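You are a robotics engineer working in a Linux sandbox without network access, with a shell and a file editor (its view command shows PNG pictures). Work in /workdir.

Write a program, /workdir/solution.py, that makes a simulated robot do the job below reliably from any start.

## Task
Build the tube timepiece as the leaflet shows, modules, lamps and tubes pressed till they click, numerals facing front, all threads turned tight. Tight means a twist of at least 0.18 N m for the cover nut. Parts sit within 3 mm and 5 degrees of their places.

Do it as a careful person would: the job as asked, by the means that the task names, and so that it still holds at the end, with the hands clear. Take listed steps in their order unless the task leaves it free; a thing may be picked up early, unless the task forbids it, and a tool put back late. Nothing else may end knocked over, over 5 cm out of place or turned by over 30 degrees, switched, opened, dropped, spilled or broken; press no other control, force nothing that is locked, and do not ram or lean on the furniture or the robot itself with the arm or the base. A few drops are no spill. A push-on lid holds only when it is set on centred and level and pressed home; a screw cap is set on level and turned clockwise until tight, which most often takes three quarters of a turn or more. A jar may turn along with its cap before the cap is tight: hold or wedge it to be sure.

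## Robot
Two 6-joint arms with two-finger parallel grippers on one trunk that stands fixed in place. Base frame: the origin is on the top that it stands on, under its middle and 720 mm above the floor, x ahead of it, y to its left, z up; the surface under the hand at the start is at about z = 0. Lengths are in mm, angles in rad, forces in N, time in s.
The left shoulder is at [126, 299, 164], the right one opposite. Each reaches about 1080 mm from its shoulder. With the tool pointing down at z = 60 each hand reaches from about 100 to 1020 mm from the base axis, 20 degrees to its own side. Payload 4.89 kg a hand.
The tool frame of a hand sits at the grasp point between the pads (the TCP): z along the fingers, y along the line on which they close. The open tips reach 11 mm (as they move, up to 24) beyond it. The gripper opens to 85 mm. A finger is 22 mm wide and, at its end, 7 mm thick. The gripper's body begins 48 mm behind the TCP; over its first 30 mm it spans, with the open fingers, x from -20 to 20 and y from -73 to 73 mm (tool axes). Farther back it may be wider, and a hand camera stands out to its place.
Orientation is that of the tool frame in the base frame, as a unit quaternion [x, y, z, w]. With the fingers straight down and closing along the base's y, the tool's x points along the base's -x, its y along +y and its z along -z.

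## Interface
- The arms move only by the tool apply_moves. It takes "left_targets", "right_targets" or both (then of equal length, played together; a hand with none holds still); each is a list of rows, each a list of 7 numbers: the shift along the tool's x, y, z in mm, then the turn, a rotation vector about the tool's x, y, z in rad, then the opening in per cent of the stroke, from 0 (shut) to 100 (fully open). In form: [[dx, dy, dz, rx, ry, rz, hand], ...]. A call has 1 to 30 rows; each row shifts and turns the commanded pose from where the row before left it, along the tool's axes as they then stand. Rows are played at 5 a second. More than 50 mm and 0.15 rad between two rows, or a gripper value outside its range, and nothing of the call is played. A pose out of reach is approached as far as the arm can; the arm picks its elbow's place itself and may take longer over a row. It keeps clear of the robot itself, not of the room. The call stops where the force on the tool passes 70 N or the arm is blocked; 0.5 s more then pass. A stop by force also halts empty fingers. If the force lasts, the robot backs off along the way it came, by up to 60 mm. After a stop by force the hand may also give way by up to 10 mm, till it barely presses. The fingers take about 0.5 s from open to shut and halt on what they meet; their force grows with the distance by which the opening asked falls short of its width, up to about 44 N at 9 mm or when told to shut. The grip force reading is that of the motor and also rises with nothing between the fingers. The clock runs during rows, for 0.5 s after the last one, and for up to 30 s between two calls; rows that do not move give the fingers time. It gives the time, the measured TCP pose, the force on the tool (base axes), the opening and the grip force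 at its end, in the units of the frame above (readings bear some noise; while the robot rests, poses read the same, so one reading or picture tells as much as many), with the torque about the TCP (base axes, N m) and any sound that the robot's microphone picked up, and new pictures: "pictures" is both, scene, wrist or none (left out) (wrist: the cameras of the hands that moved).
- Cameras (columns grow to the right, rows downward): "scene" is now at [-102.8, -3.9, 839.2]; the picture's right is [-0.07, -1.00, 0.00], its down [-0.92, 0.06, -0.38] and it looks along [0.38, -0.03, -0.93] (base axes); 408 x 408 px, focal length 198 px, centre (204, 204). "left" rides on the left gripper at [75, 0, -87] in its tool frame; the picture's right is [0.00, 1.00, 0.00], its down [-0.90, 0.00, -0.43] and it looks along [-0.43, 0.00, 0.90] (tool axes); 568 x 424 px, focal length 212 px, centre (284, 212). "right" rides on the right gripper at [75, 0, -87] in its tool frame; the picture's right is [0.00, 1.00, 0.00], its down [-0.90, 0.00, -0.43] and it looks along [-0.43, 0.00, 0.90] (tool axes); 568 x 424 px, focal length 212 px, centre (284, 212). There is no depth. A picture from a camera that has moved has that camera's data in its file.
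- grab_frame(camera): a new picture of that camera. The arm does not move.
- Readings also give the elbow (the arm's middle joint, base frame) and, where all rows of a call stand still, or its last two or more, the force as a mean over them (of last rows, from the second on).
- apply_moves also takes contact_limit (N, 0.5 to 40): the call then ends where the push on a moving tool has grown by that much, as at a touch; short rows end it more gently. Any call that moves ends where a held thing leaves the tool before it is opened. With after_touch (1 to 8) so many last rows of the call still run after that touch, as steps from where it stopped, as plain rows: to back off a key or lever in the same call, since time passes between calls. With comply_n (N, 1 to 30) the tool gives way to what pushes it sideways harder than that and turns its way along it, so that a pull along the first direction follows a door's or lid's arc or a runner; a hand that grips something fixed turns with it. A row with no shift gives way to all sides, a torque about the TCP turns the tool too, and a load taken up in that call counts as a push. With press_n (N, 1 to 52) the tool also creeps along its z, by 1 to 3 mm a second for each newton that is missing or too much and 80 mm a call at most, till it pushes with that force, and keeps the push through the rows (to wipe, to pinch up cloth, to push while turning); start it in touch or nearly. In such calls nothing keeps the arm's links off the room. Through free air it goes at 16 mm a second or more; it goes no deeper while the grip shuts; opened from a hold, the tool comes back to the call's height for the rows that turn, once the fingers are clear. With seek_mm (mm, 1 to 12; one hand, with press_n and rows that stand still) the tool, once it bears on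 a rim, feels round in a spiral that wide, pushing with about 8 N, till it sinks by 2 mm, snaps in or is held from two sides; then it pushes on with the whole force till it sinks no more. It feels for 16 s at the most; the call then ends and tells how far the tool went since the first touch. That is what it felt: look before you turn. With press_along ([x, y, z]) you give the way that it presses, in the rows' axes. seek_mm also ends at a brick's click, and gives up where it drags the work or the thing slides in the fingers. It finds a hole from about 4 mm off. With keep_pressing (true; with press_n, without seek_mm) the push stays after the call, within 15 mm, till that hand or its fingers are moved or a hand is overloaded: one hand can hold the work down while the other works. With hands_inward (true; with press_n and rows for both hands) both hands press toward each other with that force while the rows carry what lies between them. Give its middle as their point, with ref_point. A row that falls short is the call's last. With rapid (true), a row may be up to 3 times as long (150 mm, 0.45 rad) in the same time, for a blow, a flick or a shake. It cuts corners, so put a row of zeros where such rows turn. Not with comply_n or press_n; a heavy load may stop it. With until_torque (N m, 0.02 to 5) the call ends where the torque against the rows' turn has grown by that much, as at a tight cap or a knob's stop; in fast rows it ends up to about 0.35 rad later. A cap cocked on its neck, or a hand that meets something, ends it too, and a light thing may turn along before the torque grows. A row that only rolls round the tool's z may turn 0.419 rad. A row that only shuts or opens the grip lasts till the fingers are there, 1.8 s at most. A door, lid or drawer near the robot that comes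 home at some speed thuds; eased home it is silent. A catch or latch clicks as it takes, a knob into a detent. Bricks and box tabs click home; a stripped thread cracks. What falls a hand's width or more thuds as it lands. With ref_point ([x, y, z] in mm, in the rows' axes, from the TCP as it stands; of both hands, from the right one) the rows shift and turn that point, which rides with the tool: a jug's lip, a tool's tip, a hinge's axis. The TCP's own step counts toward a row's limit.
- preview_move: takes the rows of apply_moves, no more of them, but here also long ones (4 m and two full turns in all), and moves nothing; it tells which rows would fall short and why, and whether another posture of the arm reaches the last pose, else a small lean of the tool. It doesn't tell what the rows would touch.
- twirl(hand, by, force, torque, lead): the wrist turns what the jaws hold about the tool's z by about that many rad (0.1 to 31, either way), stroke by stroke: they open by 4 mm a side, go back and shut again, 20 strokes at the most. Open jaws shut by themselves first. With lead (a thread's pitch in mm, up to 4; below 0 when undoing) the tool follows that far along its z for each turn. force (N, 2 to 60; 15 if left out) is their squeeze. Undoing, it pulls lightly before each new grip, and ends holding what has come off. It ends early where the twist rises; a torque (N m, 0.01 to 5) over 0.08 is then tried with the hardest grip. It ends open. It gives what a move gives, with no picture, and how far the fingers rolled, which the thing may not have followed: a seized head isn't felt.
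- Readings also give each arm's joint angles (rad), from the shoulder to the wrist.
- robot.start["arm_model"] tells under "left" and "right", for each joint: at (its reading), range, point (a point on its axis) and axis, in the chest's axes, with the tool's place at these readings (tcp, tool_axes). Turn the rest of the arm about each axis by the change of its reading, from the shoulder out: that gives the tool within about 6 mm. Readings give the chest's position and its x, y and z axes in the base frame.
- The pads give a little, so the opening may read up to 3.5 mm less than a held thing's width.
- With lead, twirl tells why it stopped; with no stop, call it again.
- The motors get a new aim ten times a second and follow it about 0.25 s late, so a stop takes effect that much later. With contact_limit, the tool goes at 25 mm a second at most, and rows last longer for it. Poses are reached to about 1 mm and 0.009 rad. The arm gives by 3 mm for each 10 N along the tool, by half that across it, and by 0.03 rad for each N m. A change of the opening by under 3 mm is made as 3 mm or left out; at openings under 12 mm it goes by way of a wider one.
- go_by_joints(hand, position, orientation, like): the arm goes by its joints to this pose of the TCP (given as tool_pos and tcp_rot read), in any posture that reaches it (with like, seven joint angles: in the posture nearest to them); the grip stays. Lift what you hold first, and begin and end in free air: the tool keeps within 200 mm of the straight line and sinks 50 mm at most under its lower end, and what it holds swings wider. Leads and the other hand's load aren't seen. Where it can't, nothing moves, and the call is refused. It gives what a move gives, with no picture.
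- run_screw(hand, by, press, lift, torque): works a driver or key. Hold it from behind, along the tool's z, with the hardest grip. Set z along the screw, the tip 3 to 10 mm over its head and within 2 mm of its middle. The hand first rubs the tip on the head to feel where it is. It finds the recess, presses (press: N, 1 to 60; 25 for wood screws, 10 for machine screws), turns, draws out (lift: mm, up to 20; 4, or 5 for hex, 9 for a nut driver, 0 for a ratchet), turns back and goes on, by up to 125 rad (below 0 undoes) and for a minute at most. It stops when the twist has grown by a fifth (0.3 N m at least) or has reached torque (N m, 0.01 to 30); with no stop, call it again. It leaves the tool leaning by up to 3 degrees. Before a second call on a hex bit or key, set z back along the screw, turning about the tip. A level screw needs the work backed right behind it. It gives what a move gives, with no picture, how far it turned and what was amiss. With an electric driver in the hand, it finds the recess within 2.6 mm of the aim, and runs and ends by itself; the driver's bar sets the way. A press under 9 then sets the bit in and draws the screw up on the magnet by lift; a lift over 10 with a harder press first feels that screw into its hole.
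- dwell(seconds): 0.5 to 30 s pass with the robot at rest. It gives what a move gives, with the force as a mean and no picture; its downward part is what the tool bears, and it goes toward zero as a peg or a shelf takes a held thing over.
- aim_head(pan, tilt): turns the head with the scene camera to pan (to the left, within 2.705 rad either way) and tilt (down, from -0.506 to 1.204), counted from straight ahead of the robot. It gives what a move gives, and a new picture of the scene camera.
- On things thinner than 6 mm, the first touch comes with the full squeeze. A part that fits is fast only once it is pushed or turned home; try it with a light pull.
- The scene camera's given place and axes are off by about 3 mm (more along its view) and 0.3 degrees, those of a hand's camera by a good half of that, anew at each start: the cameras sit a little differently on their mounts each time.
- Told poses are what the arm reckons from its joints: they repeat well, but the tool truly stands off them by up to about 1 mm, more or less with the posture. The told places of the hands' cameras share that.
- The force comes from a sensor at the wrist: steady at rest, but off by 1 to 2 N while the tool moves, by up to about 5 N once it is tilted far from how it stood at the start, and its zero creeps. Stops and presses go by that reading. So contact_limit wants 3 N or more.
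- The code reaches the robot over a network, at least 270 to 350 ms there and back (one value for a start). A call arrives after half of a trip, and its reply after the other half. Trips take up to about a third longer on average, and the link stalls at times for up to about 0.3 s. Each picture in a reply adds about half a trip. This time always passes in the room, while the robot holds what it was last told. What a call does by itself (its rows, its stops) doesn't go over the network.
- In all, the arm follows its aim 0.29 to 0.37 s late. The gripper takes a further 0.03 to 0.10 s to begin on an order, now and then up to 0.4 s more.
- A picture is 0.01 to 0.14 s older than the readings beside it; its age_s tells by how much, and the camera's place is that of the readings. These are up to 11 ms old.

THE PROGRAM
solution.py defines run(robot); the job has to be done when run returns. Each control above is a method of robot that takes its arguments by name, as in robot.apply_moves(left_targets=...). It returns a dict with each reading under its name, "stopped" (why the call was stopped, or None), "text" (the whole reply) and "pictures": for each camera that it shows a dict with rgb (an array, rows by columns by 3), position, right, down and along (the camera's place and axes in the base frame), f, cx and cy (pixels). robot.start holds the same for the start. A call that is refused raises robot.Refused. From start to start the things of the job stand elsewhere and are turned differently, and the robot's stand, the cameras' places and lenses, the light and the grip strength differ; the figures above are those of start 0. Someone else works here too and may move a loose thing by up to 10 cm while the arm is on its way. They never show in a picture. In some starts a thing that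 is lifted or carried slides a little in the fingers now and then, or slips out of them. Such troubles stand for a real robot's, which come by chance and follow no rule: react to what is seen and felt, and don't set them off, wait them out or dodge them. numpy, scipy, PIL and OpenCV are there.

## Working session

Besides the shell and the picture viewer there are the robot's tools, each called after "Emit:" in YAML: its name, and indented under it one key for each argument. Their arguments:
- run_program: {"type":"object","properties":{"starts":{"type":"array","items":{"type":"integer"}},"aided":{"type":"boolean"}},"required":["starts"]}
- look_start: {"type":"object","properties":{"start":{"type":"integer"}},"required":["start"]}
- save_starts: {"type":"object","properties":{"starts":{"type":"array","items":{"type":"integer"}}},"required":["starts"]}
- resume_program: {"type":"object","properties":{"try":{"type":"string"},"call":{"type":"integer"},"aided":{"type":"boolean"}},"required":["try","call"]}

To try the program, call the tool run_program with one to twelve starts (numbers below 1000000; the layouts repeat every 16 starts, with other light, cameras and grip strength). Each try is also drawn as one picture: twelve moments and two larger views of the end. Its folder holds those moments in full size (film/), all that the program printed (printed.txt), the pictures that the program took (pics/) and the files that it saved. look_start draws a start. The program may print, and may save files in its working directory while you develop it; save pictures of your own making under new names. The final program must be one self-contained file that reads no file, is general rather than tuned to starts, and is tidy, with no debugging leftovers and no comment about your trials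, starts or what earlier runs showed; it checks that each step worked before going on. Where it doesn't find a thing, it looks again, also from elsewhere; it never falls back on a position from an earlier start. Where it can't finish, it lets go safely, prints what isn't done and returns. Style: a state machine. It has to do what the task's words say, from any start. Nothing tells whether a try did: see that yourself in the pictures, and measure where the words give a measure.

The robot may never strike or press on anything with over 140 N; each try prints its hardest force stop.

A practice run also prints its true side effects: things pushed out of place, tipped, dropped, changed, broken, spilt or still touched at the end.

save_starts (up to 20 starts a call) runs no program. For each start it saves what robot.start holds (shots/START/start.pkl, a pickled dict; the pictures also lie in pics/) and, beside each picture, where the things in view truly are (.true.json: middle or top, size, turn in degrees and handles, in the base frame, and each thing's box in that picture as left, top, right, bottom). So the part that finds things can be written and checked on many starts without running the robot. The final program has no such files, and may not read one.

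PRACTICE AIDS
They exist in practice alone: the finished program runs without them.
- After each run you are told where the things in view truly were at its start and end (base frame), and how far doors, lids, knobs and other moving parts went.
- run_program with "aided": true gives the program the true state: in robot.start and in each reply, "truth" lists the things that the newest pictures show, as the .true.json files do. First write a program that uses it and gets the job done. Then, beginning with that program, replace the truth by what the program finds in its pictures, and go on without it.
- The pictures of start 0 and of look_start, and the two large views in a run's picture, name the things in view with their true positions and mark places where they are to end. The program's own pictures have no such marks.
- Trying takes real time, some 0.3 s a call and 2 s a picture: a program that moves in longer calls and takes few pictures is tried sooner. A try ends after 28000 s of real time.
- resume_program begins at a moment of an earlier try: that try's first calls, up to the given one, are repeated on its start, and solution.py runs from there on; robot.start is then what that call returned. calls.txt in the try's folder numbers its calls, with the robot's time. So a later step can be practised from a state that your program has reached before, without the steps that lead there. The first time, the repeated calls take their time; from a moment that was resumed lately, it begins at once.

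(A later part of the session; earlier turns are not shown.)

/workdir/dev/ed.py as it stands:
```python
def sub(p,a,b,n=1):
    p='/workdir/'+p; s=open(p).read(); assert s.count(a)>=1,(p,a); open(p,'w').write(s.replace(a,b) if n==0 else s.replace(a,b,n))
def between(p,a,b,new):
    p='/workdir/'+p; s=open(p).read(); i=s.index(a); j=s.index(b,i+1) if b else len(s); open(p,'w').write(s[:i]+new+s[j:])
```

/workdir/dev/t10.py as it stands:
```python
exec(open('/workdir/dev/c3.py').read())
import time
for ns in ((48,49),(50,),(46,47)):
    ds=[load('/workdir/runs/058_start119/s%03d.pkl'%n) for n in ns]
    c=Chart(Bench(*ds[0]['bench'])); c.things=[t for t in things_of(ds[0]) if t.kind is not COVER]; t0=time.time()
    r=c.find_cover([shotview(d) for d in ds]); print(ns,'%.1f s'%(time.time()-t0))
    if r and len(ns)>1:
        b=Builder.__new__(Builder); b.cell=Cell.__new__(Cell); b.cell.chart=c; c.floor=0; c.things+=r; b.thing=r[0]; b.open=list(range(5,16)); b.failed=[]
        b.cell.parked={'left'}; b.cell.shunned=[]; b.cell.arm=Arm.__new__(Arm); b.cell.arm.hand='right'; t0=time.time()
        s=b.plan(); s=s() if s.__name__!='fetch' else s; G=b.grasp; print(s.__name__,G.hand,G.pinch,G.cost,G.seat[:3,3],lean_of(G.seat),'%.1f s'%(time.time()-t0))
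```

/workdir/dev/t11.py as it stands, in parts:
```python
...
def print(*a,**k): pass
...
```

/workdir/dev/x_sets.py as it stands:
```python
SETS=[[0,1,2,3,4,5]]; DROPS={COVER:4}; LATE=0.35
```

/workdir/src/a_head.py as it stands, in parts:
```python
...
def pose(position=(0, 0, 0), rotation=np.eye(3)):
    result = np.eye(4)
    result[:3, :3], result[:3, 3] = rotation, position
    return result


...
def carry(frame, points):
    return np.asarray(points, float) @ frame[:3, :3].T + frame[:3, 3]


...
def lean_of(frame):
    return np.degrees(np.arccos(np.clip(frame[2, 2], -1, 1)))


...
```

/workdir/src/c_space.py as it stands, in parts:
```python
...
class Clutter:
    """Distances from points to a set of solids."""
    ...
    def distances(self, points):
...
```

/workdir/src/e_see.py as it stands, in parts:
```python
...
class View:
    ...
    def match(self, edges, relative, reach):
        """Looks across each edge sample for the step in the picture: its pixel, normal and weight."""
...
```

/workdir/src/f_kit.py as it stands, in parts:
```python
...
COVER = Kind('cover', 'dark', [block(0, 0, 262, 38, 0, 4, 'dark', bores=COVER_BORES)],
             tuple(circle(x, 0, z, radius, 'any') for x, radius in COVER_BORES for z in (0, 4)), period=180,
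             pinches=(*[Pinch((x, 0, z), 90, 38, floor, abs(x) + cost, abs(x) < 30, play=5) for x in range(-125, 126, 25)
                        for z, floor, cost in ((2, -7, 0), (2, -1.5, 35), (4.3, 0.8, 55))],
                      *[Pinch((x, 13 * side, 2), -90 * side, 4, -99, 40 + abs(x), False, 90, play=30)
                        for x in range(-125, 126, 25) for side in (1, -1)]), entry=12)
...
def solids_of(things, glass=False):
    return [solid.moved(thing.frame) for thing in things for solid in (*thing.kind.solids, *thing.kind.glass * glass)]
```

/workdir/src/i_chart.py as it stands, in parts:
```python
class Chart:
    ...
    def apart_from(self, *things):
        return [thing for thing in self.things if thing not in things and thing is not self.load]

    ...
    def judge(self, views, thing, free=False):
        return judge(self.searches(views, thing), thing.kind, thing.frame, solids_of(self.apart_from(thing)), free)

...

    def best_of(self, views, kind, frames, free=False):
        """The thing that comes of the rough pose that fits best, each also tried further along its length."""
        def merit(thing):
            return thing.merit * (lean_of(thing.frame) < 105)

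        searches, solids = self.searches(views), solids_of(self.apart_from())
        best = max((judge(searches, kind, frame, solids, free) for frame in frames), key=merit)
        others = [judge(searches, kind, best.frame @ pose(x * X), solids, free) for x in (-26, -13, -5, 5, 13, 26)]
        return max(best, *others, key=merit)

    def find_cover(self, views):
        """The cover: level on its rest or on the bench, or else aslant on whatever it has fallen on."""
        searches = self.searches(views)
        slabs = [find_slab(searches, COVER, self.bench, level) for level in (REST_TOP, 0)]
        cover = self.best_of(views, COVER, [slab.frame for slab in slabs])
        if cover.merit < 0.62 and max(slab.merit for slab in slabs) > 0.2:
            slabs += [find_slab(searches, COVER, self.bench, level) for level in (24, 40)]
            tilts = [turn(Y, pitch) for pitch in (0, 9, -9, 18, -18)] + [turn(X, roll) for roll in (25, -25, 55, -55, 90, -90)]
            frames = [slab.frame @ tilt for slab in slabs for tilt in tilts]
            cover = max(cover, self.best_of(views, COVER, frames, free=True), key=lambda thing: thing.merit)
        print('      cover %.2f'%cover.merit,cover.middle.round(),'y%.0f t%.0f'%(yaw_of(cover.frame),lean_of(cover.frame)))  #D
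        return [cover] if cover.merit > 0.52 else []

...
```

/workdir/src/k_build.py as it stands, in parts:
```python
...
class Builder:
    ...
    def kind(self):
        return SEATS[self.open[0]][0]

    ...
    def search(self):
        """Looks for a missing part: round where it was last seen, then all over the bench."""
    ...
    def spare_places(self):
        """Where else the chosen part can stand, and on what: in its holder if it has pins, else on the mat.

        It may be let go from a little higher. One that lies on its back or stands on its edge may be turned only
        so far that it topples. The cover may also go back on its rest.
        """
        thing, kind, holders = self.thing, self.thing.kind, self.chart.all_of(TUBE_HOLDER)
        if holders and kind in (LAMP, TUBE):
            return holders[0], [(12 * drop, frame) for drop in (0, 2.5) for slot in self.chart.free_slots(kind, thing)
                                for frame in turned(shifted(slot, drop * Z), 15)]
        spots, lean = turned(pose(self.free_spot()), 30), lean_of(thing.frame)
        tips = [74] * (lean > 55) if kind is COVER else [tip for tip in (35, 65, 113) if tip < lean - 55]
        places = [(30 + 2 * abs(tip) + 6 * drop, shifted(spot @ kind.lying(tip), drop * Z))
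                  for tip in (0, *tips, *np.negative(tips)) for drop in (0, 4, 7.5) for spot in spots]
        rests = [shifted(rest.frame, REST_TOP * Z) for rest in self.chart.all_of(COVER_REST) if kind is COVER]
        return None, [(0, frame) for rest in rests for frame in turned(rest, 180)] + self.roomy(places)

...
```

```bash
cd /workdir && python3 - <<'EOF'
exec(open('/workdir/dev/ed.py').read())
sub('src/k_build.py','''        tips = [74] * (lean > 55) if kind is COVER else [tip for tip in (35, 65, 113) if tip < lean - 55]''','''        tips = [tip for tip, least in ([(74, 55)] if kind is COVER else [(35, 90), (65, 120), (113, 168)]) if lean > least]''')
between('src/i_chart.py','    def best_of(','    def find_cover','''    def best_of(self, views, kind, frames, free=False):
        """The thing that comes of the rough pose that fits best, each also tried further along its length.

        One that is free to tilt has to rest on something.
        """
        def merit(thing):
            points = carry(thing.frame, kind.points)
            gap = np.minimum(Clutter(solids).distances(points), points[:, 2]).min()
            return thing.merit * (not free or abs(gap) < 5 and lean_of(thing.frame) < 100)

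        searches, solids = self.searches(views), solids_of(self.apart_from())
        best = max((judge(searches, kind, frame, solids, free) for frame in frames), key=merit)
        others = [judge(searches, kind, best.frame @ pose(x * X), solids, free) for x in (-26, -13, -5, 5, 13, 26)]
        best = max(best, *others, key=merit)
        return replace(best, merit=merit(best))

''')
sub('src/i_chart.py','''(25, -25, 55, -55, 90, -90)''','''(25, -25, 50, -50, 80, -80)''')
EOF
python3 dev/t10.py; ./mk.sh dev/x_dbg.py dev/x_cdrop.py dev/x_sets.py
```

```text
      cover 0.40 [ 413. -247.   41.] y162 t68
(48, 49) 2.5 s
      cover 0.45 [408.  72.  14.] y66 t21
(50,) 8.4 s
      cover 0.76 [243.  46.  44.] y81 t19
(46, 47) 10.4 s
fetch right Pinch(point=(-100, 0, 4.3), azimuth=90, width=38, floor=0.8, cost=155, firm=False, elevation=0.0, rough=False, play=5) 180.56465770953065 [397.35  57.29  12.  ] 0.0 2.7 s
```

Emit:
run_program:
  starts: [1,2,3,4,5,6,7,8,9,10,11,12]
  aided: true

```text
start 1: the program ran to its end; ended at 877 s after 458 calls; force stops 3, the hardest at 94 N; side effects: none; picture: runs/059_start1/film.png
truly, at the start (base frame, mm): clock plinth middle [186.0, -1.0, 26.0], turned 123.0 degrees; clock cover middle [402.0, -30.0, 14.0], turned -90.0 degrees; controller module middle [332.0, -283.0, 16.0], turned -88.0 degrees; timekeeper module middle [329.0, -205.0, 16.0], turned -88.0 degrees; digit tube middle [287.0, 326.0, 39.0], turned -70.0 degrees; digit tube middle [336.0, 344.0, 39.0], turned -35.0 degrees; digit tube middle [305.0, 279.0, 39.0], turned -90.0 degrees; digit tube middle [353.0, 297.0, 39.0], turned -60.0 degrees; digit tube middle [322.0, 232.0, 39.0], turned -110.0 degrees; digit tube middle [370.0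, 250.0, 39.0], turned -55.0 degrees; dot lamp middle [339.0, 185.0, 29.0], turned -70.0 degrees; dot lamp middle [388.0, 203.0, 29.0], turned -70.0 degrees; leaflet middle [555.0, -100.0, 133.0], turned -88.0 degrees; leaflet middle [541.0, 345.0, 133.0], turned 90.0 degrees; yellow scrap tray middle [725.0, 420.0, 13.0], turned 90.0 degrees; cover rest middle [402.0, -30.0, 6.0], turned -90.0 degrees
truly, at the end (base frame, mm): clock plinth middle [186.0, -1.0, 26.0], turned 123.0 degrees; cover spacer middle [267.0, -91.0, 34.0], turned -12.0 degrees; cover spacer middle [135.0, 110.0, 34.0], turned -27.0 degrees; clock cover middle [202.0, 9.0, 42.0], turned -57.0 degrees; supply module middle [207.0, -77.0, 39.0], turned 123.0 degrees; controller module middle [166.0, -14.0, 38.0], turned 123.0 degrees; timekeeper module middle [127.0, 45.0, 38.0], turned 123.0 degrees; cover nut middle [276.0, -379.0, 8.0], turned -90.0 degrees; cover nut middle [195.0, -381.0, 8.0], turned -57.0 degrees; digit tube middle [287.0, 326.0, 39.0], turned -70.0 degrees; digit tube middle [336.0, 344.0, 39.0], turned -35.0 degrees; digit tube middle [305.0, 279.0, 39.0], turned -90.0 degrees; digit tube middle [353.0, 297.0, 39.0], turned -60.0 degrees; digit tube middle [322.0, 232.0, 39.0], turned -110.0 degrees; digit tube middle [370.0, 250.0, 39.0], turned -55.0 degrees; dot lamp middle [339.0, 185.0, 29.0], turned -70.0 degrees

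start 2: the program ran to its end; ended at 1181 s after 542 calls; force stops 0; side effects: none; picture: runs/059_start2/film.png
truly, at the start (base frame, mm): clock plinth middle [166.0, 194.0, 26.0], turned -34.0 degrees; cover spacer middle [197.0, -188.0, 6.0], turned -64.0 degrees; cover spacer middle [275.0, 38.0, 6.0], turned 17.0 degrees; clock cover middle [369.0, 299.0, 14.0], turned -98.0 degrees; supply module middle [371.0, -239.0, 10.0], turned -2.0 degrees; controller module middle [385.0, -62.0, 16.0], turned -96.0 degrees; timekeeper module middle [393.0, 16.0, 16.0], turned -96.0 degrees; cover nut middle [265.0, -6.0, 8.0], turned 139.0 degrees; cover nut middle [338.0, 91.0, 8.0], turned 15.0 degrees; digit tube middle [241.0, 574.0, 39.0], turned -90.0 degrees; digit tube middle [293.0, 574.0, 39.0], turned -55.0 degrees; digit tube middle [241.0, 524.0, 39.0], turned -110.0 degrees; digit tube middle [293.0, 524.0, 39.0], turned -80.0 degrees; digit tube middle [241.0, 474.0, 39.0], turned -130.0 degrees; digit tube middle [293.0, 474.0, 39.0], turned -75.0 degrees; dot lamp middle [241.0, 424.0, 29.0], turned -90.0 degrees
truly, at the end (base frame, mm): clock plinth middle [166.0, 195.0, 26.0], turned -34.0 degrees; cover spacer middle [255.0, 112.0, 34.0], turned 158.0 degrees; cover spacer middle [56.0, 247.0, 34.0], turned 39.0 degrees; clock cover middle [234.0, 239.0, 2.0], turned -34.0 degrees; supply module middle [118.0, 257.0, 39.0], turned -34.0 degrees; controller module middle [180.0, 215.0, 38.0], turned -33.0 degrees; timekeeper module middle [238.0, 176.0, 38.0], turned -33.0 degrees; cover nut middle [265.0, -6.0, 8.0], turned 139.0 degrees; cover nut middle [338.0, 91.0, 8.0], turned 15.0 degrees

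start 3: the program ran to its end; ended at 1209 s after 477 calls; force stops 0; side effects: none; picture: runs/059_start3/film.png
truly, at the start (base frame, mm): clock plinth middle [220.0, 118.0, 26.0], turned 112.0 degrees; cover spacer middle [263.0, -60.0, 6.0], turned -37.0 degrees; clock cover middle [384.0, 94.0, 14.0], turned -98.0 degrees; supply module middle [405.0, -288.0, 17.0], turned -90.0 degrees; controller module middle [405.0, -218.0, 16.0], turned -90.0 degrees; timekeeper module middle [405.0, -140.0, 16.0], turned -90.0 degrees; cover nut middle [268.0, -101.0, 8.0], turned -23.0 degrees; cover nut middle [351.0, -192.0, 8.0], turned 67.0 degrees; digit tube middle [294.0, 445.0, 39.0], turned -74.0 degrees; digit tube middle [343.0, 460.0, 39.0], turned -39.0 degrees; digit tube middle [308.0, 397.0, 39.0], turned -94.0 degrees; digit tube middle [358.0, 412.0, 39.0], turned -64.0 degrees; digit tube middle [322.0, 349.0, 39.0], turned -114.0 degrees; digit tube middle [372.0, 364.0, 39.0], turned -59.0 degrees; dot lamp middle [336.0, 302.0, 29.0], turned -74.0 degrees; dot lamp middle [386.0, 316.0, 29.0], turned -74.0 degrees
truly, at the end (base frame, mm): clock plinth middle [219.0, 118.0, 26.0], turned 113.0 degrees; cover spacer middle [283.0, 14.0, 34.0], turned -55.0 degrees; cover spacer middle [192.0, 236.0, 34.0], turned -34.0 degrees; clock cover middle [287.0, 142.0, 2.0], turned 113.0 degrees; supply module middle [226.0, 40.0, 39.0], turned 113.0 degrees; controller module middle [197.0, 109.0, 38.0], turned 112.0 degrees; timekeeper module middle [170.0, 174.0, 38.0], turned 113.0 degrees; digit tube middle [343.0, 460.0, 39.0], turned -39.0 degrees; digit tube middle [322.0, 349.0, 39.0], turned -114.0 degrees;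 digit tube middle [372.0, 364.0, 39.0], turned -59.0 degrees; dot lamp middle [336.0, 302.0, 29.0], turned -74.0 degrees; dot lamp middle [386.0, 316.0, 29.0], turned -74.0 degrees

start 4: the program ran to its end; ended at 931 s after 456 calls; force stops 0; side effects: none; picture: runs/059_start4/film.png
truly, at the start (base frame, mm): clock plinth middle [184.0, 4.0, 26.0], turned 60.0 degrees; clock cover middle [386.0, 38.0, 14.0], turned -96.0 degrees; supply module middle [404.0, -346.0, 17.0], turned -90.0 degrees; controller module middle [404.0, -276.0, 16.0], turned -90.0 degrees; timekeeper module middle [404.0, -198.0, 16.0], turned -90.0 degrees; cover nut middle [334.0, -294.0, 8.0], turned -115.0 degrees; digit tube middle [310.0, 377.0, 39.0], turned -112.0 degrees; digit tube middle [358.0, 358.0, 39.0], turned -77.0 degrees; digit tube middle [292.0, 331.0, 39.0], turned -132.0 degrees; digit tube middle [340.0, 312.0, 39.0], turned -102.0 degrees; digit tube middle [273.0, 284.0, 39.0], turned -152.0 degrees; digit tube middle [322.0, 265.0, 39.0], turned -97.0 degrees; dot lamp middle [255.0, 238.0, 29.0], turned -112.0 degrees; dot lamp middle [308.0, 186.0, 6.0], turned -100.0 degrees; leaflet middle [554.0, -49.0, 133.0], turned -94.0 degrees; leaflet middle [541.0, 395.0, 133.0], turned 90.0 degrees
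truly, at the end (base frame, mm): clock plinth middle [183.0, 4.0, 26.0], turned 60.0 degrees; cover spacer middle [259.0, 98.0, 34.0], turned -111.0 degrees; clock cover middle [199.0, -5.0, 42.0], turned -120.0 degrees; supply module middle [124.0, -48.0, 39.0], turned 60.0 degrees; controller module middle [162.0, 17.0, 38.0], turned 61.0 degrees; timekeeper module middle [197.0, 77.0, 38.0], turned 60.0 degrees; dot lamp middle [308.0, 186.0, 6.0], turned -100.0 degrees

start 5: the program ran to its end; ended at 1110 s after 472 calls; force stops 0; side effects: none; picture: runs/059_start5/film.png
truly, at the start (base frame, mm): clock plinth middle [130.0, -135.0, 26.0], turned 7.0 degrees; cover spacer middle [254.0, -12.0, 6.0], turned 118.0 degrees; clock cover middle [402.0, 20.0, 14.0], turned -90.0 degrees; supply module middle [335.0, -345.0, 17.0], turned -114.0 degrees; controller module middle [364.0, -281.0, 16.0], turned -114.0 degrees; timekeeper module middle [396.0, -210.0, 16.0], turned -114.0 degrees; cover nut middle [267.0, -430.0, 8.0], turned -86.0 degrees; digit tube middle [256.0, 310.0, 39.0], turned -98.0 degrees; digit tube middle [307.0, 302.0, 39.0], turned -63.0 degrees; digit tube middle [249.0, 260.0, 39.0], turned -118.0 degrees; digit tube middle [300.0, 253.0, 39.0], turned -88.0 degrees; digit tube middle [241.0, 211.0, 39.0], turned -138.0 degrees; digit tube middle [293.0, 203.0, 39.0], turned -83.0 degrees; dot lamp middle [286.0, 154.0, 29.0], turned -98.0 degrees; hood nut middle [725.0, 296.0, 125.0], turned 90.0 degrees; inlet hood middle [725.0, 230.0, 127.0], turned 90.0 degrees
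truly, at the end (base frame, mm): clock plinth middle [130.0, -135.0, 26.0], turned 6.0 degrees; cover spacer middle [12.0, -167.0, 34.0], turned -130.0 degrees; cover spacer middle [251.0, -141.0, 34.0], turned -154.0 degrees; clock cover middle [162.0, -129.0, 45.0], turned 9.0 degrees; supply module middle [53.0, -119.0, 39.0], turned 6.0 degrees; controller module middle [128.0, -111.0, 38.0], turned 7.0 degrees; timekeeper module middle [197.0, -103.0, 38.0], turned 7.0 degrees; cover nut middle [208.0, 80.0, 8.0], turned -76.0 degrees; digit tube middle [293.0, 203.0, 39.0], turned -83.0 degrees; dot lamp middle [234.0, 162.0, 29.0], turned -98.0 degrees; dot lamp middle [286.0, 154.0, 29.0], turned -98.0 degrees

start 6: the program ran to its end; ended at 1146 s after 504 calls; force stops 0; side effects: none; picture: runs/059_start6/film.png
truly, at the start (base frame, mm): clock plinth middle [178.0, 46.0, 26.0], turned -105.0 degrees; cover spacer middle [278.0, -310.0, 6.0], turned 114.0 degrees; clock cover middle [330.0, 38.0, 14.0], turned -95.0 degrees; supply module middle [354.0, -325.0, 17.0], turned -93.0 degrees; controller module middle [357.0, -255.0, 16.0], turned -93.0 degrees; timekeeper module middle [360.0, -177.0, 16.0], turned -93.0 degrees; cover nut middle [272.0, -222.0, 8.0], turned -80.0 degrees; digit tube middle [223.0, 408.0, 39.0], turned -90.0 degrees; digit tube middle [275.0, 408.0, 39.0], turned -55.0 degrees; digit tube middle [223.0, 358.0, 39.0], turned -110.0 degrees; digit tube middle [275.0, 358.0, 39.0], turned -80.0 degrees; digit tube middle [223.0, 308.0, 39.0], turned -130.0 degrees; digit tube middle [275.0, 308.0, 39.0], turned -75.0 degrees; dot lamp middle [275.0, 258.0, 29.0], turned -90.0 degrees; leaflet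 middle [494.0, -43.0, 133.0], turned -90.0 degrees; hood nut middle [675.0, 164.0, 125.0], turned 90.0 degrees
truly, at the end (base frame, mm): clock plinth middle [179.0, 45.0, 26.0], turned -105.0 degrees; cover spacer middle [130.0, -66.0, 34.0], turned -96.0 degrees; clock cover middle [204.0, 52.0, 45.0], turned 36.0 degrees; supply module middle [222.0, 112.0, 39.0], turned -106.0 degrees; controller module middle [202.0, 39.0, 38.0], turned -104.0 degrees; timekeeper module middle [184.0, -28.0, 38.0], turned -104.0 degrees; cover nut middle [272.0, -222.0, 8.0], turned -80.0 degrees; cover nut middle [203.0, -191.0, 8.0], turned 1.0 degrees; digit tube middle [223.0, 408.0, 39.0], turned -90.0 degrees; digit tube middle [275.0, 408.0, 39.0], turned -55.0 degrees; digit tube middle [223.0, 358.0, 39.0], turned -110.0 degrees; digit tube middle [275.0, 358.0, 39.0], turned -80.0 degrees; digit tube middle [275.0, 308.0, 39.0], turned -75.0 degrees

start 7: the program ran to its end; ended at 1942 s after 745 calls; force stops 0; side effects: none; picture: runs/059_start7/film.png
truly, at the start (base frame, mm): clock plinth middle [201.0, 44.0, 26.0], turned -40.0 degrees; cover spacer middle [308.0, -205.0, 6.0], turned 135.0 degrees; clock cover middle [398.0, 58.0, 14.0], turned -90.0 degrees; supply module middle [387.0, -346.0, 17.0], turned -83.0 degrees; controller module middle [379.0, -277.0, 16.0], turned -83.0 degrees; timekeeper module middle [371.0, -199.0, 16.0], turned -83.0 degrees; digit tube middle [342.0, 384.0, 39.0], turned -98.0 degrees; digit tube middle [394.0, 377.0, 39.0], turned -63.0 degrees; digit tube middle [335.0, 334.0, 39.0], turned -118.0 degrees; digit tube middle [387.0, 327.0, 39.0], turned -88.0 degrees; digit tube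 middle [328.0, 285.0, 39.0], turned -138.0 degrees; digit tube middle [380.0, 278.0, 39.0], turned -83.0 degrees; dot lamp middle [321.0, 235.0, 29.0], turned -98.0 degrees; dot lamp middle [373.0, 228.0, 29.0], turned -98.0 degrees; leaflet middle [553.0, -45.0, 133.0], turned -88.0 degrees; leaflet middle [541.0, 395.0, 133.0], turned 90.0 degrees
truly, at the end (base frame, mm): clock plinth middle [187.0, 57.0, 26.0], turned -42.0 degrees; cover spacer middle [85.0, 123.0, 34.0], turned -162.0 degrees; cover spacer middle [263.0, -38.0, 34.0], turned -59.0 degrees; clock cover middle [251.0, -176.0, 19.0], turned -134.0 degrees; supply module middle [147.0, 125.0, 39.0], turned -42.0 degrees; controller module middle [203.0, 75.0, 38.0], turned -42.0 degrees; timekeeper module middle [255.0, 28.0, 38.0], turned -42.0 degrees; cover nut middle [193.0, -318.0, 8.0], turned 152.0 degrees; cover nut middle [146.0, -169.0, 8.0], turned 37.0 degrees

start 8: the program ran to its end; ended at 1099 s after 516 calls; force stops 0; side effects: none; picture: runs/059_start8/film.png
truly, at the start (base frame, mm): clock plinth middle [142.0, 33.0, 26.0], turned 102.0 degrees; clock cover middle [332.0, 13.0, 14.0], turned -87.0 degrees; supply module middle [355.0, -483.0, 13.0], turned -69.0 degrees; controller module middle [348.0, -360.0, 16.0], turned -86.0 degrees; timekeeper module middle [320.0, -234.0, 8.0], turned -134.0 degrees; cover nut middle [271.0, -322.0, 8.0], turned 87.0 degrees; digit tube middle [279.0, 373.0, 39.0], turned -85.0 degrees; digit tube middle [331.0, 378.0, 39.0], turned -50.0 degrees; digit tube middle [283.0, 323.0, 39.0], turned -105.0 degrees; digit tube middle [335.0, 328.0, 39.0], turned -75.0 degrees; digit tube middle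 [288.0, 274.0, 39.0], turned -125.0 degrees; digit tube middle [340.0, 278.0, 39.0], turned -70.0 degrees; dot lamp middle [292.0, 224.0, 29.0], turned -85.0 degrees; dot lamp middle [344.0, 228.0, 29.0], turned -85.0 degrees; leaflet middle [492.0, -540.0, 133.0], turned 90.0 degrees; leaflet middle [491.0, 345.0, 133.0], turned 90.0 degrees
truly, at the end (base frame, mm): clock plinth middle [142.0, 33.0, 26.0], turned 101.0 degrees; cover spacer middle [137.0, 155.0, 34.0], turned 129.0 degrees; cover spacer middle [184.0, -81.0, 34.0], turned 73.0 degrees; clock cover middle [160.0, 37.0, 42.0], turned 101.0 degrees; supply module middle [133.0, -45.0, 39.0], turned 102.0 degrees; controller module middle [119.0, 28.0, 38.0], turned 102.0 degrees; timekeeper module middle [105.0, 97.0, 38.0], turned 103.0 degrees; digit tube middle [279.0, 373.0, 39.0], turned -85.0 degrees; dot lamp middle [292.0, 224.0, 29.0], turned -85.0 degrees

start 9: the program ran to its end; ended at 1161 s after 474 calls; force stops 1, the hardest at 70 N; side effects: none; picture: runs/059_start9/film.png
truly, at the start (base frame, mm): clock plinth middle [171.0, -100.0, 26.0], turned 63.0 degrees; clock cover middle [402.0, 20.0, 14.0], turned -90.0 degrees; supply module middle [405.0, -338.0, 17.0], turned -90.0 degrees; controller module middle [405.0, -268.0, 16.0], turned -90.0 degrees; timekeeper module middle [405.0, -190.0, 16.0], turned -90.0 degrees; cover nut middle [349.0, -331.0, 8.0], turned -14.0 degrees; cover nut middle [331.0, -206.0, 8.0], turned -64.0 degrees; digit tube middle [316.0, 226.0, 39.0], turned -58.0 degrees; dot lamp middle [331.0, 178.0, 29.0], turned -73.0 degrees; leaflet middle [541.0, 395.0, 133.0], turned 90.0 degrees; hood nut middle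 [725.0, 296.0, 125.0], turned 90.0 degrees; leaflet middle [539.0, -50.0, 133.0], turned -90.0 degrees; inlet hood middle [725.0, 230.0, 127.0], turned 90.0 degrees; fleece cassette middle [725.0, 230.0, 100.0], turned 90.0 degrees; new cassette middle [725.0, 230.0, 80.0], turned 90.0 degrees; hood nut middle [725.0, 164.0, 125.0], turned 90.0 degrees
truly, at the end (base frame, mm): clock plinth middle [172.0, -100.0, 26.0], turned 62.0 degrees; cover spacer middle [244.0, -3.0, 34.0], turned -119.0 degrees; clock cover middle [242.0, -119.0, 2.0], turned 60.0 degrees; supply module middle [116.0, -155.0, 39.0], turned 62.0 degrees; controller module middle [150.0, -89.0, 38.0], turned 63.0 degrees; timekeeper module middle [183.0, -27.0, 38.0], turned 63.0 degrees

start 10: the program ran to its end; ended at 1903 s after 829 calls; force stops 0; side effects: none; picture: runs/059_start10/film.png
truly, at the start (base frame, mm): clock plinth middle [174.0, 244.0, 26.0], turned 7.0 degrees; cover spacer middle [246.0, 517.0, 6.0], turned 153.0 degrees; clock cover middle [331.0, 553.0, 14.0], turned -83.0 degrees; supply module middle [355.0, 112.0, 17.0], turned -90.0 degrees; controller module middle [355.0, 182.0, 16.0], turned -90.0 degrees; timekeeper module middle [355.0, 260.0, 16.0], turned -90.0 degrees; cover nut middle [179.0, 445.0, 8.0], turned 152.0 degrees; digit tube middle [201.0, 836.0, 39.0], turned -115.0 degrees; digit tube middle [248.0, 814.0, 39.0], turned -80.0 degrees; digit tube middle [179.0, 791.0, 39.0], turned -135.0 degrees; digit tube middle [226.0, 769.0, 39.0], turned -105.0 degrees; digit tube middle [158.0, 746.0, 39.0], turned -155.0 degrees; digit tube middle [205.0, 724.0, 39.0], turned -100.0 degrees; dot lamp middle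 [184.0, 679.0, 29.0], turned -115.0 degrees; leaflet middle [491.0, 845.0, 133.0], turned 90.0 degrees; leaflet middle [491.0, -40.0, 133.0], turned 90.0 degrees
truly, at the end (base frame, mm): clock plinth middle [166.0, 259.0, 26.0], turned 6.0 degrees; cover spacer middle [287.0, 251.0, 34.0], turned -84.0 degrees; clock cover middle [199.0, 182.0, 2.0], turned 5.0 degrees; supply module middle [89.0, 275.0, 39.0], turned 6.0 degrees; controller module middle [164.0, 283.0, 42.0], turned 5.0 degrees; timekeeper module middle [233.0, 289.0, 38.0], turned 6.0 degrees; cover nut middle [179.0, 445.0, 8.0], turned 152.0 degrees; digit tube middle [201.0, 836.0, 39.0], turned -115.0 degrees; digit tube middle [179.0, 791.0, 39.0], turned -135.0 degrees; digit tube middle [226.0, 769.0, 39.0], turned -105.0 degrees; digit tube middle [158.0, 746.0, 39.0], turned -155.0 degrees; digit tube middle [205.0, 724.0, 39.0], turned -100.0 degrees

start 11: the program ran to its end; ended at 1196 s after 519 calls; force stops 0; side effects: none; picture: runs/059_start11/film.png
truly, at the start (base frame, mm): clock plinth middle [191.0, 155.0, 26.0], turned 77.0 degrees; cover spacer middle [339.0, -219.0, 6.0], turned 66.0 degrees; clock cover middle [352.0, -6.0, 14.0], turned -112.0 degrees; supply module middle [407.0, -372.0, 17.0], turned -89.0 degrees; controller module middle [407.0, -302.0, 16.0], turned -89.0 degrees; timekeeper module middle [406.0, -224.0, 16.0], turned -89.0 degrees; cover nut middle [311.0, -327.0, 8.0], turned 86.0 degrees; digit tube middle [310.0, 405.0, 39.0], turned -84.0 degrees; digit tube middle [361.0, 410.0, 39.0], turned -49.0 degrees; digit tube middle [315.0, 355.0, 39.0], turned -104.0 degrees; digit tube middle [367.0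, 361.0, 39.0], turned -74.0 degrees; digit tube middle [321.0, 305.0, 39.0], turned -124.0 degrees; digit tube middle [373.0, 311.0, 39.0], turned -69.0 degrees; dot lamp middle [327.0, 256.0, 29.0], turned -84.0 degrees; dot lamp middle [326.0, 161.0, 6.0], turned -133.0 degrees; leaflet middle [539.0, -50.0, 133.0], turned -90.0 degrees
truly, at the end (base frame, mm): clock plinth middle [191.0, 155.0, 26.0], turned 78.0 degrees; cover spacer middle [235.0, 268.0, 34.0], turned 38.0 degrees; clock cover middle [258.0, 148.0, 2.0], turned -103.0 degrees; supply module middle [151.0, 87.0, 39.0], turned 78.0 degrees; controller module middle [167.0, 160.0, 38.0], turned 77.0 degrees; cover nut middle [311.0, -327.0, 8.0], turned 86.0 degrees

start 12: the program ran to its end; ended at 1062 s after 525 calls; force stops 0; side effects: none; picture: runs/059_start12/film.png
truly, at the start (base frame, mm): clock plinth middle [147.0, 9.0, 26.0], turned -85.0 degrees; cover spacer middle [236.0, 187.0, 6.0], turned -174.0 degrees; clock cover middle [369.0, 82.0, 14.0], turned -80.0 degrees; timekeeper module middle [398.0, -89.0, 9.0], turned 1.0 degrees; digit tube middle [266.0, 397.0, 39.0], turned -66.0 degrees; digit tube middle [313.0, 418.0, 39.0], turned -31.0 degrees; digit tube middle [286.0, 351.0, 39.0], turned -86.0 degrees; digit tube middle [334.0, 373.0, 39.0], turned -56.0 degrees; digit tube middle [307.0, 306.0, 39.0], turned -106.0 degrees; digit tube middle [354.0, 327.0, 39.0], turned -51.0 degrees; dot lamp middle [327.0, 260.0, 29.0], turned -66.0 degrees; dot lamp middle [375.0, 282.0, 29.0], turned -66.0 degrees; leaflet middle [539.0, -50.0, 133.0], turned -90.0 degrees; inlet hood middle [725.0, 230.0, 127.0], turned 90.0 degrees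; fleece cassette middle [725.0, 230.0, 100.0], turned 90.0 degrees; new cassette middle [725.0, 230.0, 80.0], turned 90.0 degrees
truly, at the end (base frame, mm): clock plinth middle [148.0, 9.0, 26.0], turned -85.0 degrees; cover spacer middle [119.0, 128.0, 34.0], turned 133.0 degrees; clock cover middle [224.0, 54.0, 2.0], turned -83.0 degrees; supply module middle [165.0, 86.0, 39.0], turned -85.0 degrees; controller module middle [171.0, 11.0, 38.0], turned -86.0 degrees; timekeeper module middle [177.0, -59.0, 38.0], turned -85.0 degrees; digit tube middle [266.0, 397.0, 39.0], turned -66.0 degrees; digit tube middle [313.0, 418.0, 39.0], turned -31.0 degrees; digit tube middle [286.0, 351.0, 39.0], turned -86.0 degrees; digit tube middle [334.0, 373.0, 39.0], turned -56.0 degrees; digit tube middle [307.0, 306.0, 39.0], turned -106.0 degrees
```

```bash
cd /workdir; cat > dev/dsum.py <<'EOF'
import sys,re,glob
for f in sorted(glob.glob('/workdir/runs/%s_*/log.txt'%sys.argv[1]),key=lambda f:int(re.search(r'start(\d+)',f)[1])):
    if len(sys.argv)>2 and re.search(r'start(\d+)',f)[1] not in sys.argv[2:]: continue
    out=[]; cur=None
    for i,l in enumerate(open(f)):
        l=l.rstrip()
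        if 'DROP' in l or 'left the tool' in l and not l.startswith(' '): cur=['L%d %s:'%(i+1,l.split()[2] if 'DROP' in l else 'REAL')]; out.append(cur); first=True; continue
        if cur is None: continue
        def add(x):
            if len(cur)>1 and cur[-1].split('*')[0]==x: cur[-1]=x+'*%d'%(int((cur[-1].split('*')+['1'])[1])+1)
            else: cur.append(x)
        if 'UNCHARTED' in l and first: add(re.sub(r'[^-\d,]','',l.split('[',1)[1].replace('.0',''))); first=False
        elif l.startswith('[locate]'): add('loc(%s)'%re.search(r't\d+ m[\d.]+',l)[0].replace(' m0',''))
        elif l.startswith('[search]'): add('S')
        elif l.startswith('[plan_rough]'): add('R')
        elif l.startswith('[set_down]'): add('down')
        elif l.startswith('[take]'): add('take')
        elif l.startswith('[check]'): add('CHECK'); 
        elif l.startswith('GIVEUP'): add('GIVEUP'); cur=None
        elif re.match(r'\w+: ',l): add('!'+l.split(': ')[1].replace('the ','').replace(' ','_')[:22])
    print('==',f.split('/')[3])
    for c in out:
        s=' '.join(c); print('  ',s if len(s)<260 else s[:230]+' ... '+s[-20:])
EOF
python3 dev/dsum.py 059
```

```text
== 059_start1
   L202 cover: 305,-2,26,14,11 S loc(t11.81) take
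   L221 cover: 265,5,27,-20,17 S loc(t17.73) take
   L240 cover: 262,38,2,-53,0 S loc(t0.78) take !fingers_did_not_close_ loc(t0.79) take
   L274 cover: S loc(t0.81) take CHECK
== 059_start2
   L237 cover: 238,245,2,-31,0 S loc(t1.77) S loc(t6.59) take !fingers_did_not_close_ loc(t0.72) take !fingers_did_not_close_ loc(t0.75) R !no_way_to_take_cover loc(t0.68) !cover_is_not_as_it_was S loc(t0.70) !cover_is_not_as_it_was  ... to_take_cover GIVEUP
== 059_start3
   L206 cover: 281,126,31,62,15 S loc(t15.79) take
   L229 cover: 287,142,2,113,0 S loc(t0.64) R !no_way_to_take_cover loc(t0.77) R !no_way_to_take_cover loc(t0.64) R !no_way_to_take_cover loc(t1.79) R !no_way_to_take_cover loc(t0.73) R !no_way_to_take_cover loc(t1.72) R !no_way_to_t ... to_take_cover GIVEUP
== 059_start4
   L189 cover: 283,-8,25,12,13 S loc(t13.82) take
   L208 cover: 249,-4,32,-44,13 S loc(t14.80) take
   L227 cover: 208,-5,40,46,12 S loc(t11.83) take
   L246 cover: 192,0,47,55,17 S loc(t17.72) take down loc(t0.76) take CHECK
== 059_start5
   L202 cover: 295,-44,4,10,1 S loc(t0.68) take
   L221 cover: 162,-129,45,9,18 S loc(t20.75) R !no_way_to_take_cover loc(t19.75) R !no_way_to_take_cover loc(t19.76) R !no_way_to_take_cover loc(t19.75) R !no_way_to_take_cover loc(t18.78) R !no_way_to_take_cover loc(t18.78) R !no_w ... to_take_cover GIVEUP
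== 059_start6
   L215 cover: 260,50,31,-24,12 S loc(t10.60) take
   L236 cover: 204,52,45,36,17 S loc(t17.78) R !no_way_to_take_cover loc(t17.78) R !no_way_to_take_cover loc(t17.79) R !no_way_to_take_cover loc(t17.79) R !no_way_to_take_cover loc(t17.77) R !no_way_to_take_cover loc(t17.79) R !no_wa ... to_take_cover GIVEUP
== 059_start7
   L190 cover: 305,62,9,-49,3 S loc(t0.65) take
   L209 cover: 227,30,44,-140,16 S loc(t16.84) R take down loc(t16.84) S !no_cover_is_to_be_seen S !no_cover_is_to_be_seen S loc(t97.60) S loc(t35.55) S loc(t73.53) S loc(t66.70) S loc(t30.61) S loc(t74.54) S loc(t77.59) S GIVEUP
== 059_start8
   L225 cover: 257,28,24,-22,10 S loc(t10.78) take
   L244 cover: 208,40,30,56,15 S loc(t8.57) !cover_is_not_as_it_was S loc(t15.81) take
   L279 cover: 190,38,31,77,23 S loc(t24.67) S loc(t24.70) take
   L307 cover: 196,37,28,85,20 S loc(t20.74) take CHECK
== 059_start9
   L199 cover: 307,-30,2,-102,0 S loc(t0.65) take
   L219 cover: 259,-132,2,52,0 S loc(t0.72) take !fingers_did_not_close_ loc(t0.71) R !no_way_to_take_cover loc(t1.82) R !no_way_to_take_cover loc(t0.63) R !no_way_to_take_cover loc(t1.69) R !no_way_to_take_cover loc(t0.84) R !no_way ... to_take_cover GIVEUP
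== 059_start10
   L341 cover: 302,316,27,-127,12 S loc(t12.80) take
   L363 cover: 206,252,43,69,12 S loc(t11.87) take
   L383 cover: 199,182,2,5,0 S loc(t0.76) R !no_way_to_take_cover loc(t0.75) R !no_way_to_take_cover loc(t0.75) R !no_way_to_take_cover loc(t0.75) R !no_way_to_take_cover loc(t0.76) R !no_way_to_take_cover loc(t0.74) R !no_way_to_tak ...  S loc(t0.85) GIVEUP
== 059_start11
   L222 cover: 285,110,26,3,11 S loc(t11.77) take
   L241 cover: 287,137,2,-90,0 S loc(t0.79) take
   L260 cover: 258,148,2,-103,0 S loc(t0.66) R !no_way_to_take_cover loc(t0.68) R !no_way_to_take_cover loc(t0.66) R !no_way_to_take_cover loc(t0.70) R !no_way_to_take_cover loc(t0.64) R !no_way_to_take_cover loc(t0.70) R !no_way_to_ ... to_take_cover GIVEUP
== 059_start12
   L81 REAL: 335,-117,8,-87,35 S loc(t35.75) take CHECK loc(t1.81) take CHECK loc(t0.87) take CHECK loc(t0.90) take CHECK loc(t0.69) take
   L219 cover: 224,54,2,-83,0 S loc(t0.77) !cover_is_not_as_it_was S loc(t0.72) !cover_is_not_as_it_was S loc(t0.78) !cover_is_not_as_it_was S loc(t0.72) !cover_is_not_as_it_was S loc(t0.75) !cover_is_not_as_it_was S loc(t0.72) !cove ... not_as_it_was GIVEUP
```

```bash
cd /workdir; ls; wc -l src/*.py; cat mk.sh; ls dev | tr '\n' ' '; ls -d tries/* 2>/dev/null | tail -3
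```

```text
bak
dev
lg.sh
lg2.sh
mk.sh
pics
runs
shots
sm.sh
solution.py
src
start0
view
    77 src/a_head.py
    85 src/b_arm.py
   216 src/c_space.py
   155 src/d_body.py
   275 src/e_see.py
   179 src/f_kit.py
   239 src/g_find.py
   175 src/h_grasp.py
   133 src/i_chart.py
   171 src/j_cell.py
   665 src/k_build.py
  2370 total
#!/bin/sh
# usage: mk.sh [experiment.py]  -> solution.py from the library parts and an experiment; alone, without the #D lines
cd /workdir
if [ $# = 0 ]; then cat src/[a-z]_*.py | grep -v '#D$' > solution.py; else cat src/[a-z]_*.py "$@" > solution.py; fi
python3 -c "import ast;ast.parse(open('solution.py').read())"
base.py c1.py c2.py c3.py c4.py c5.py c6.py d1.py d2.py ds.py dsum.py e1.py e10.py e11.py e12.py e13.py e14.py e15.py e16.py e17.py e18.py e19.py e2.py e20.py e21.py e22.py e23.py e3.py e30.py e31.py e32.py e4.py e5.py e6.py e7.py e8.py e9.py ed.py f1.py g1.py g2.py g3.py g4.py g5.py geo.py gfit.py h1.py h2.py h3.py h4.py h5.py hb.pkl hb.py hb2.py hb3.py hb4.py k1.py kin0.py layouts.py lib.py m1.py ms.py oldprims.py p1.py p2.py p3.py p4.py p5.py prevfit.py r.py rs.py s1.py shots.py show.py t1.py t10.py t11.py t12.py t2.py t3.py t4.py t5.py t6.py t7.py t8.py t9.py tl.py truth.py v1.py v2.py v3.py v4.py v5.py v6.py v7.py v8.py v9.py vs.py x_body.py x_cdrop.py x_dbg.py x_drop.py x_e1.py x_rig.py x_sets.py x_snap.py 
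```

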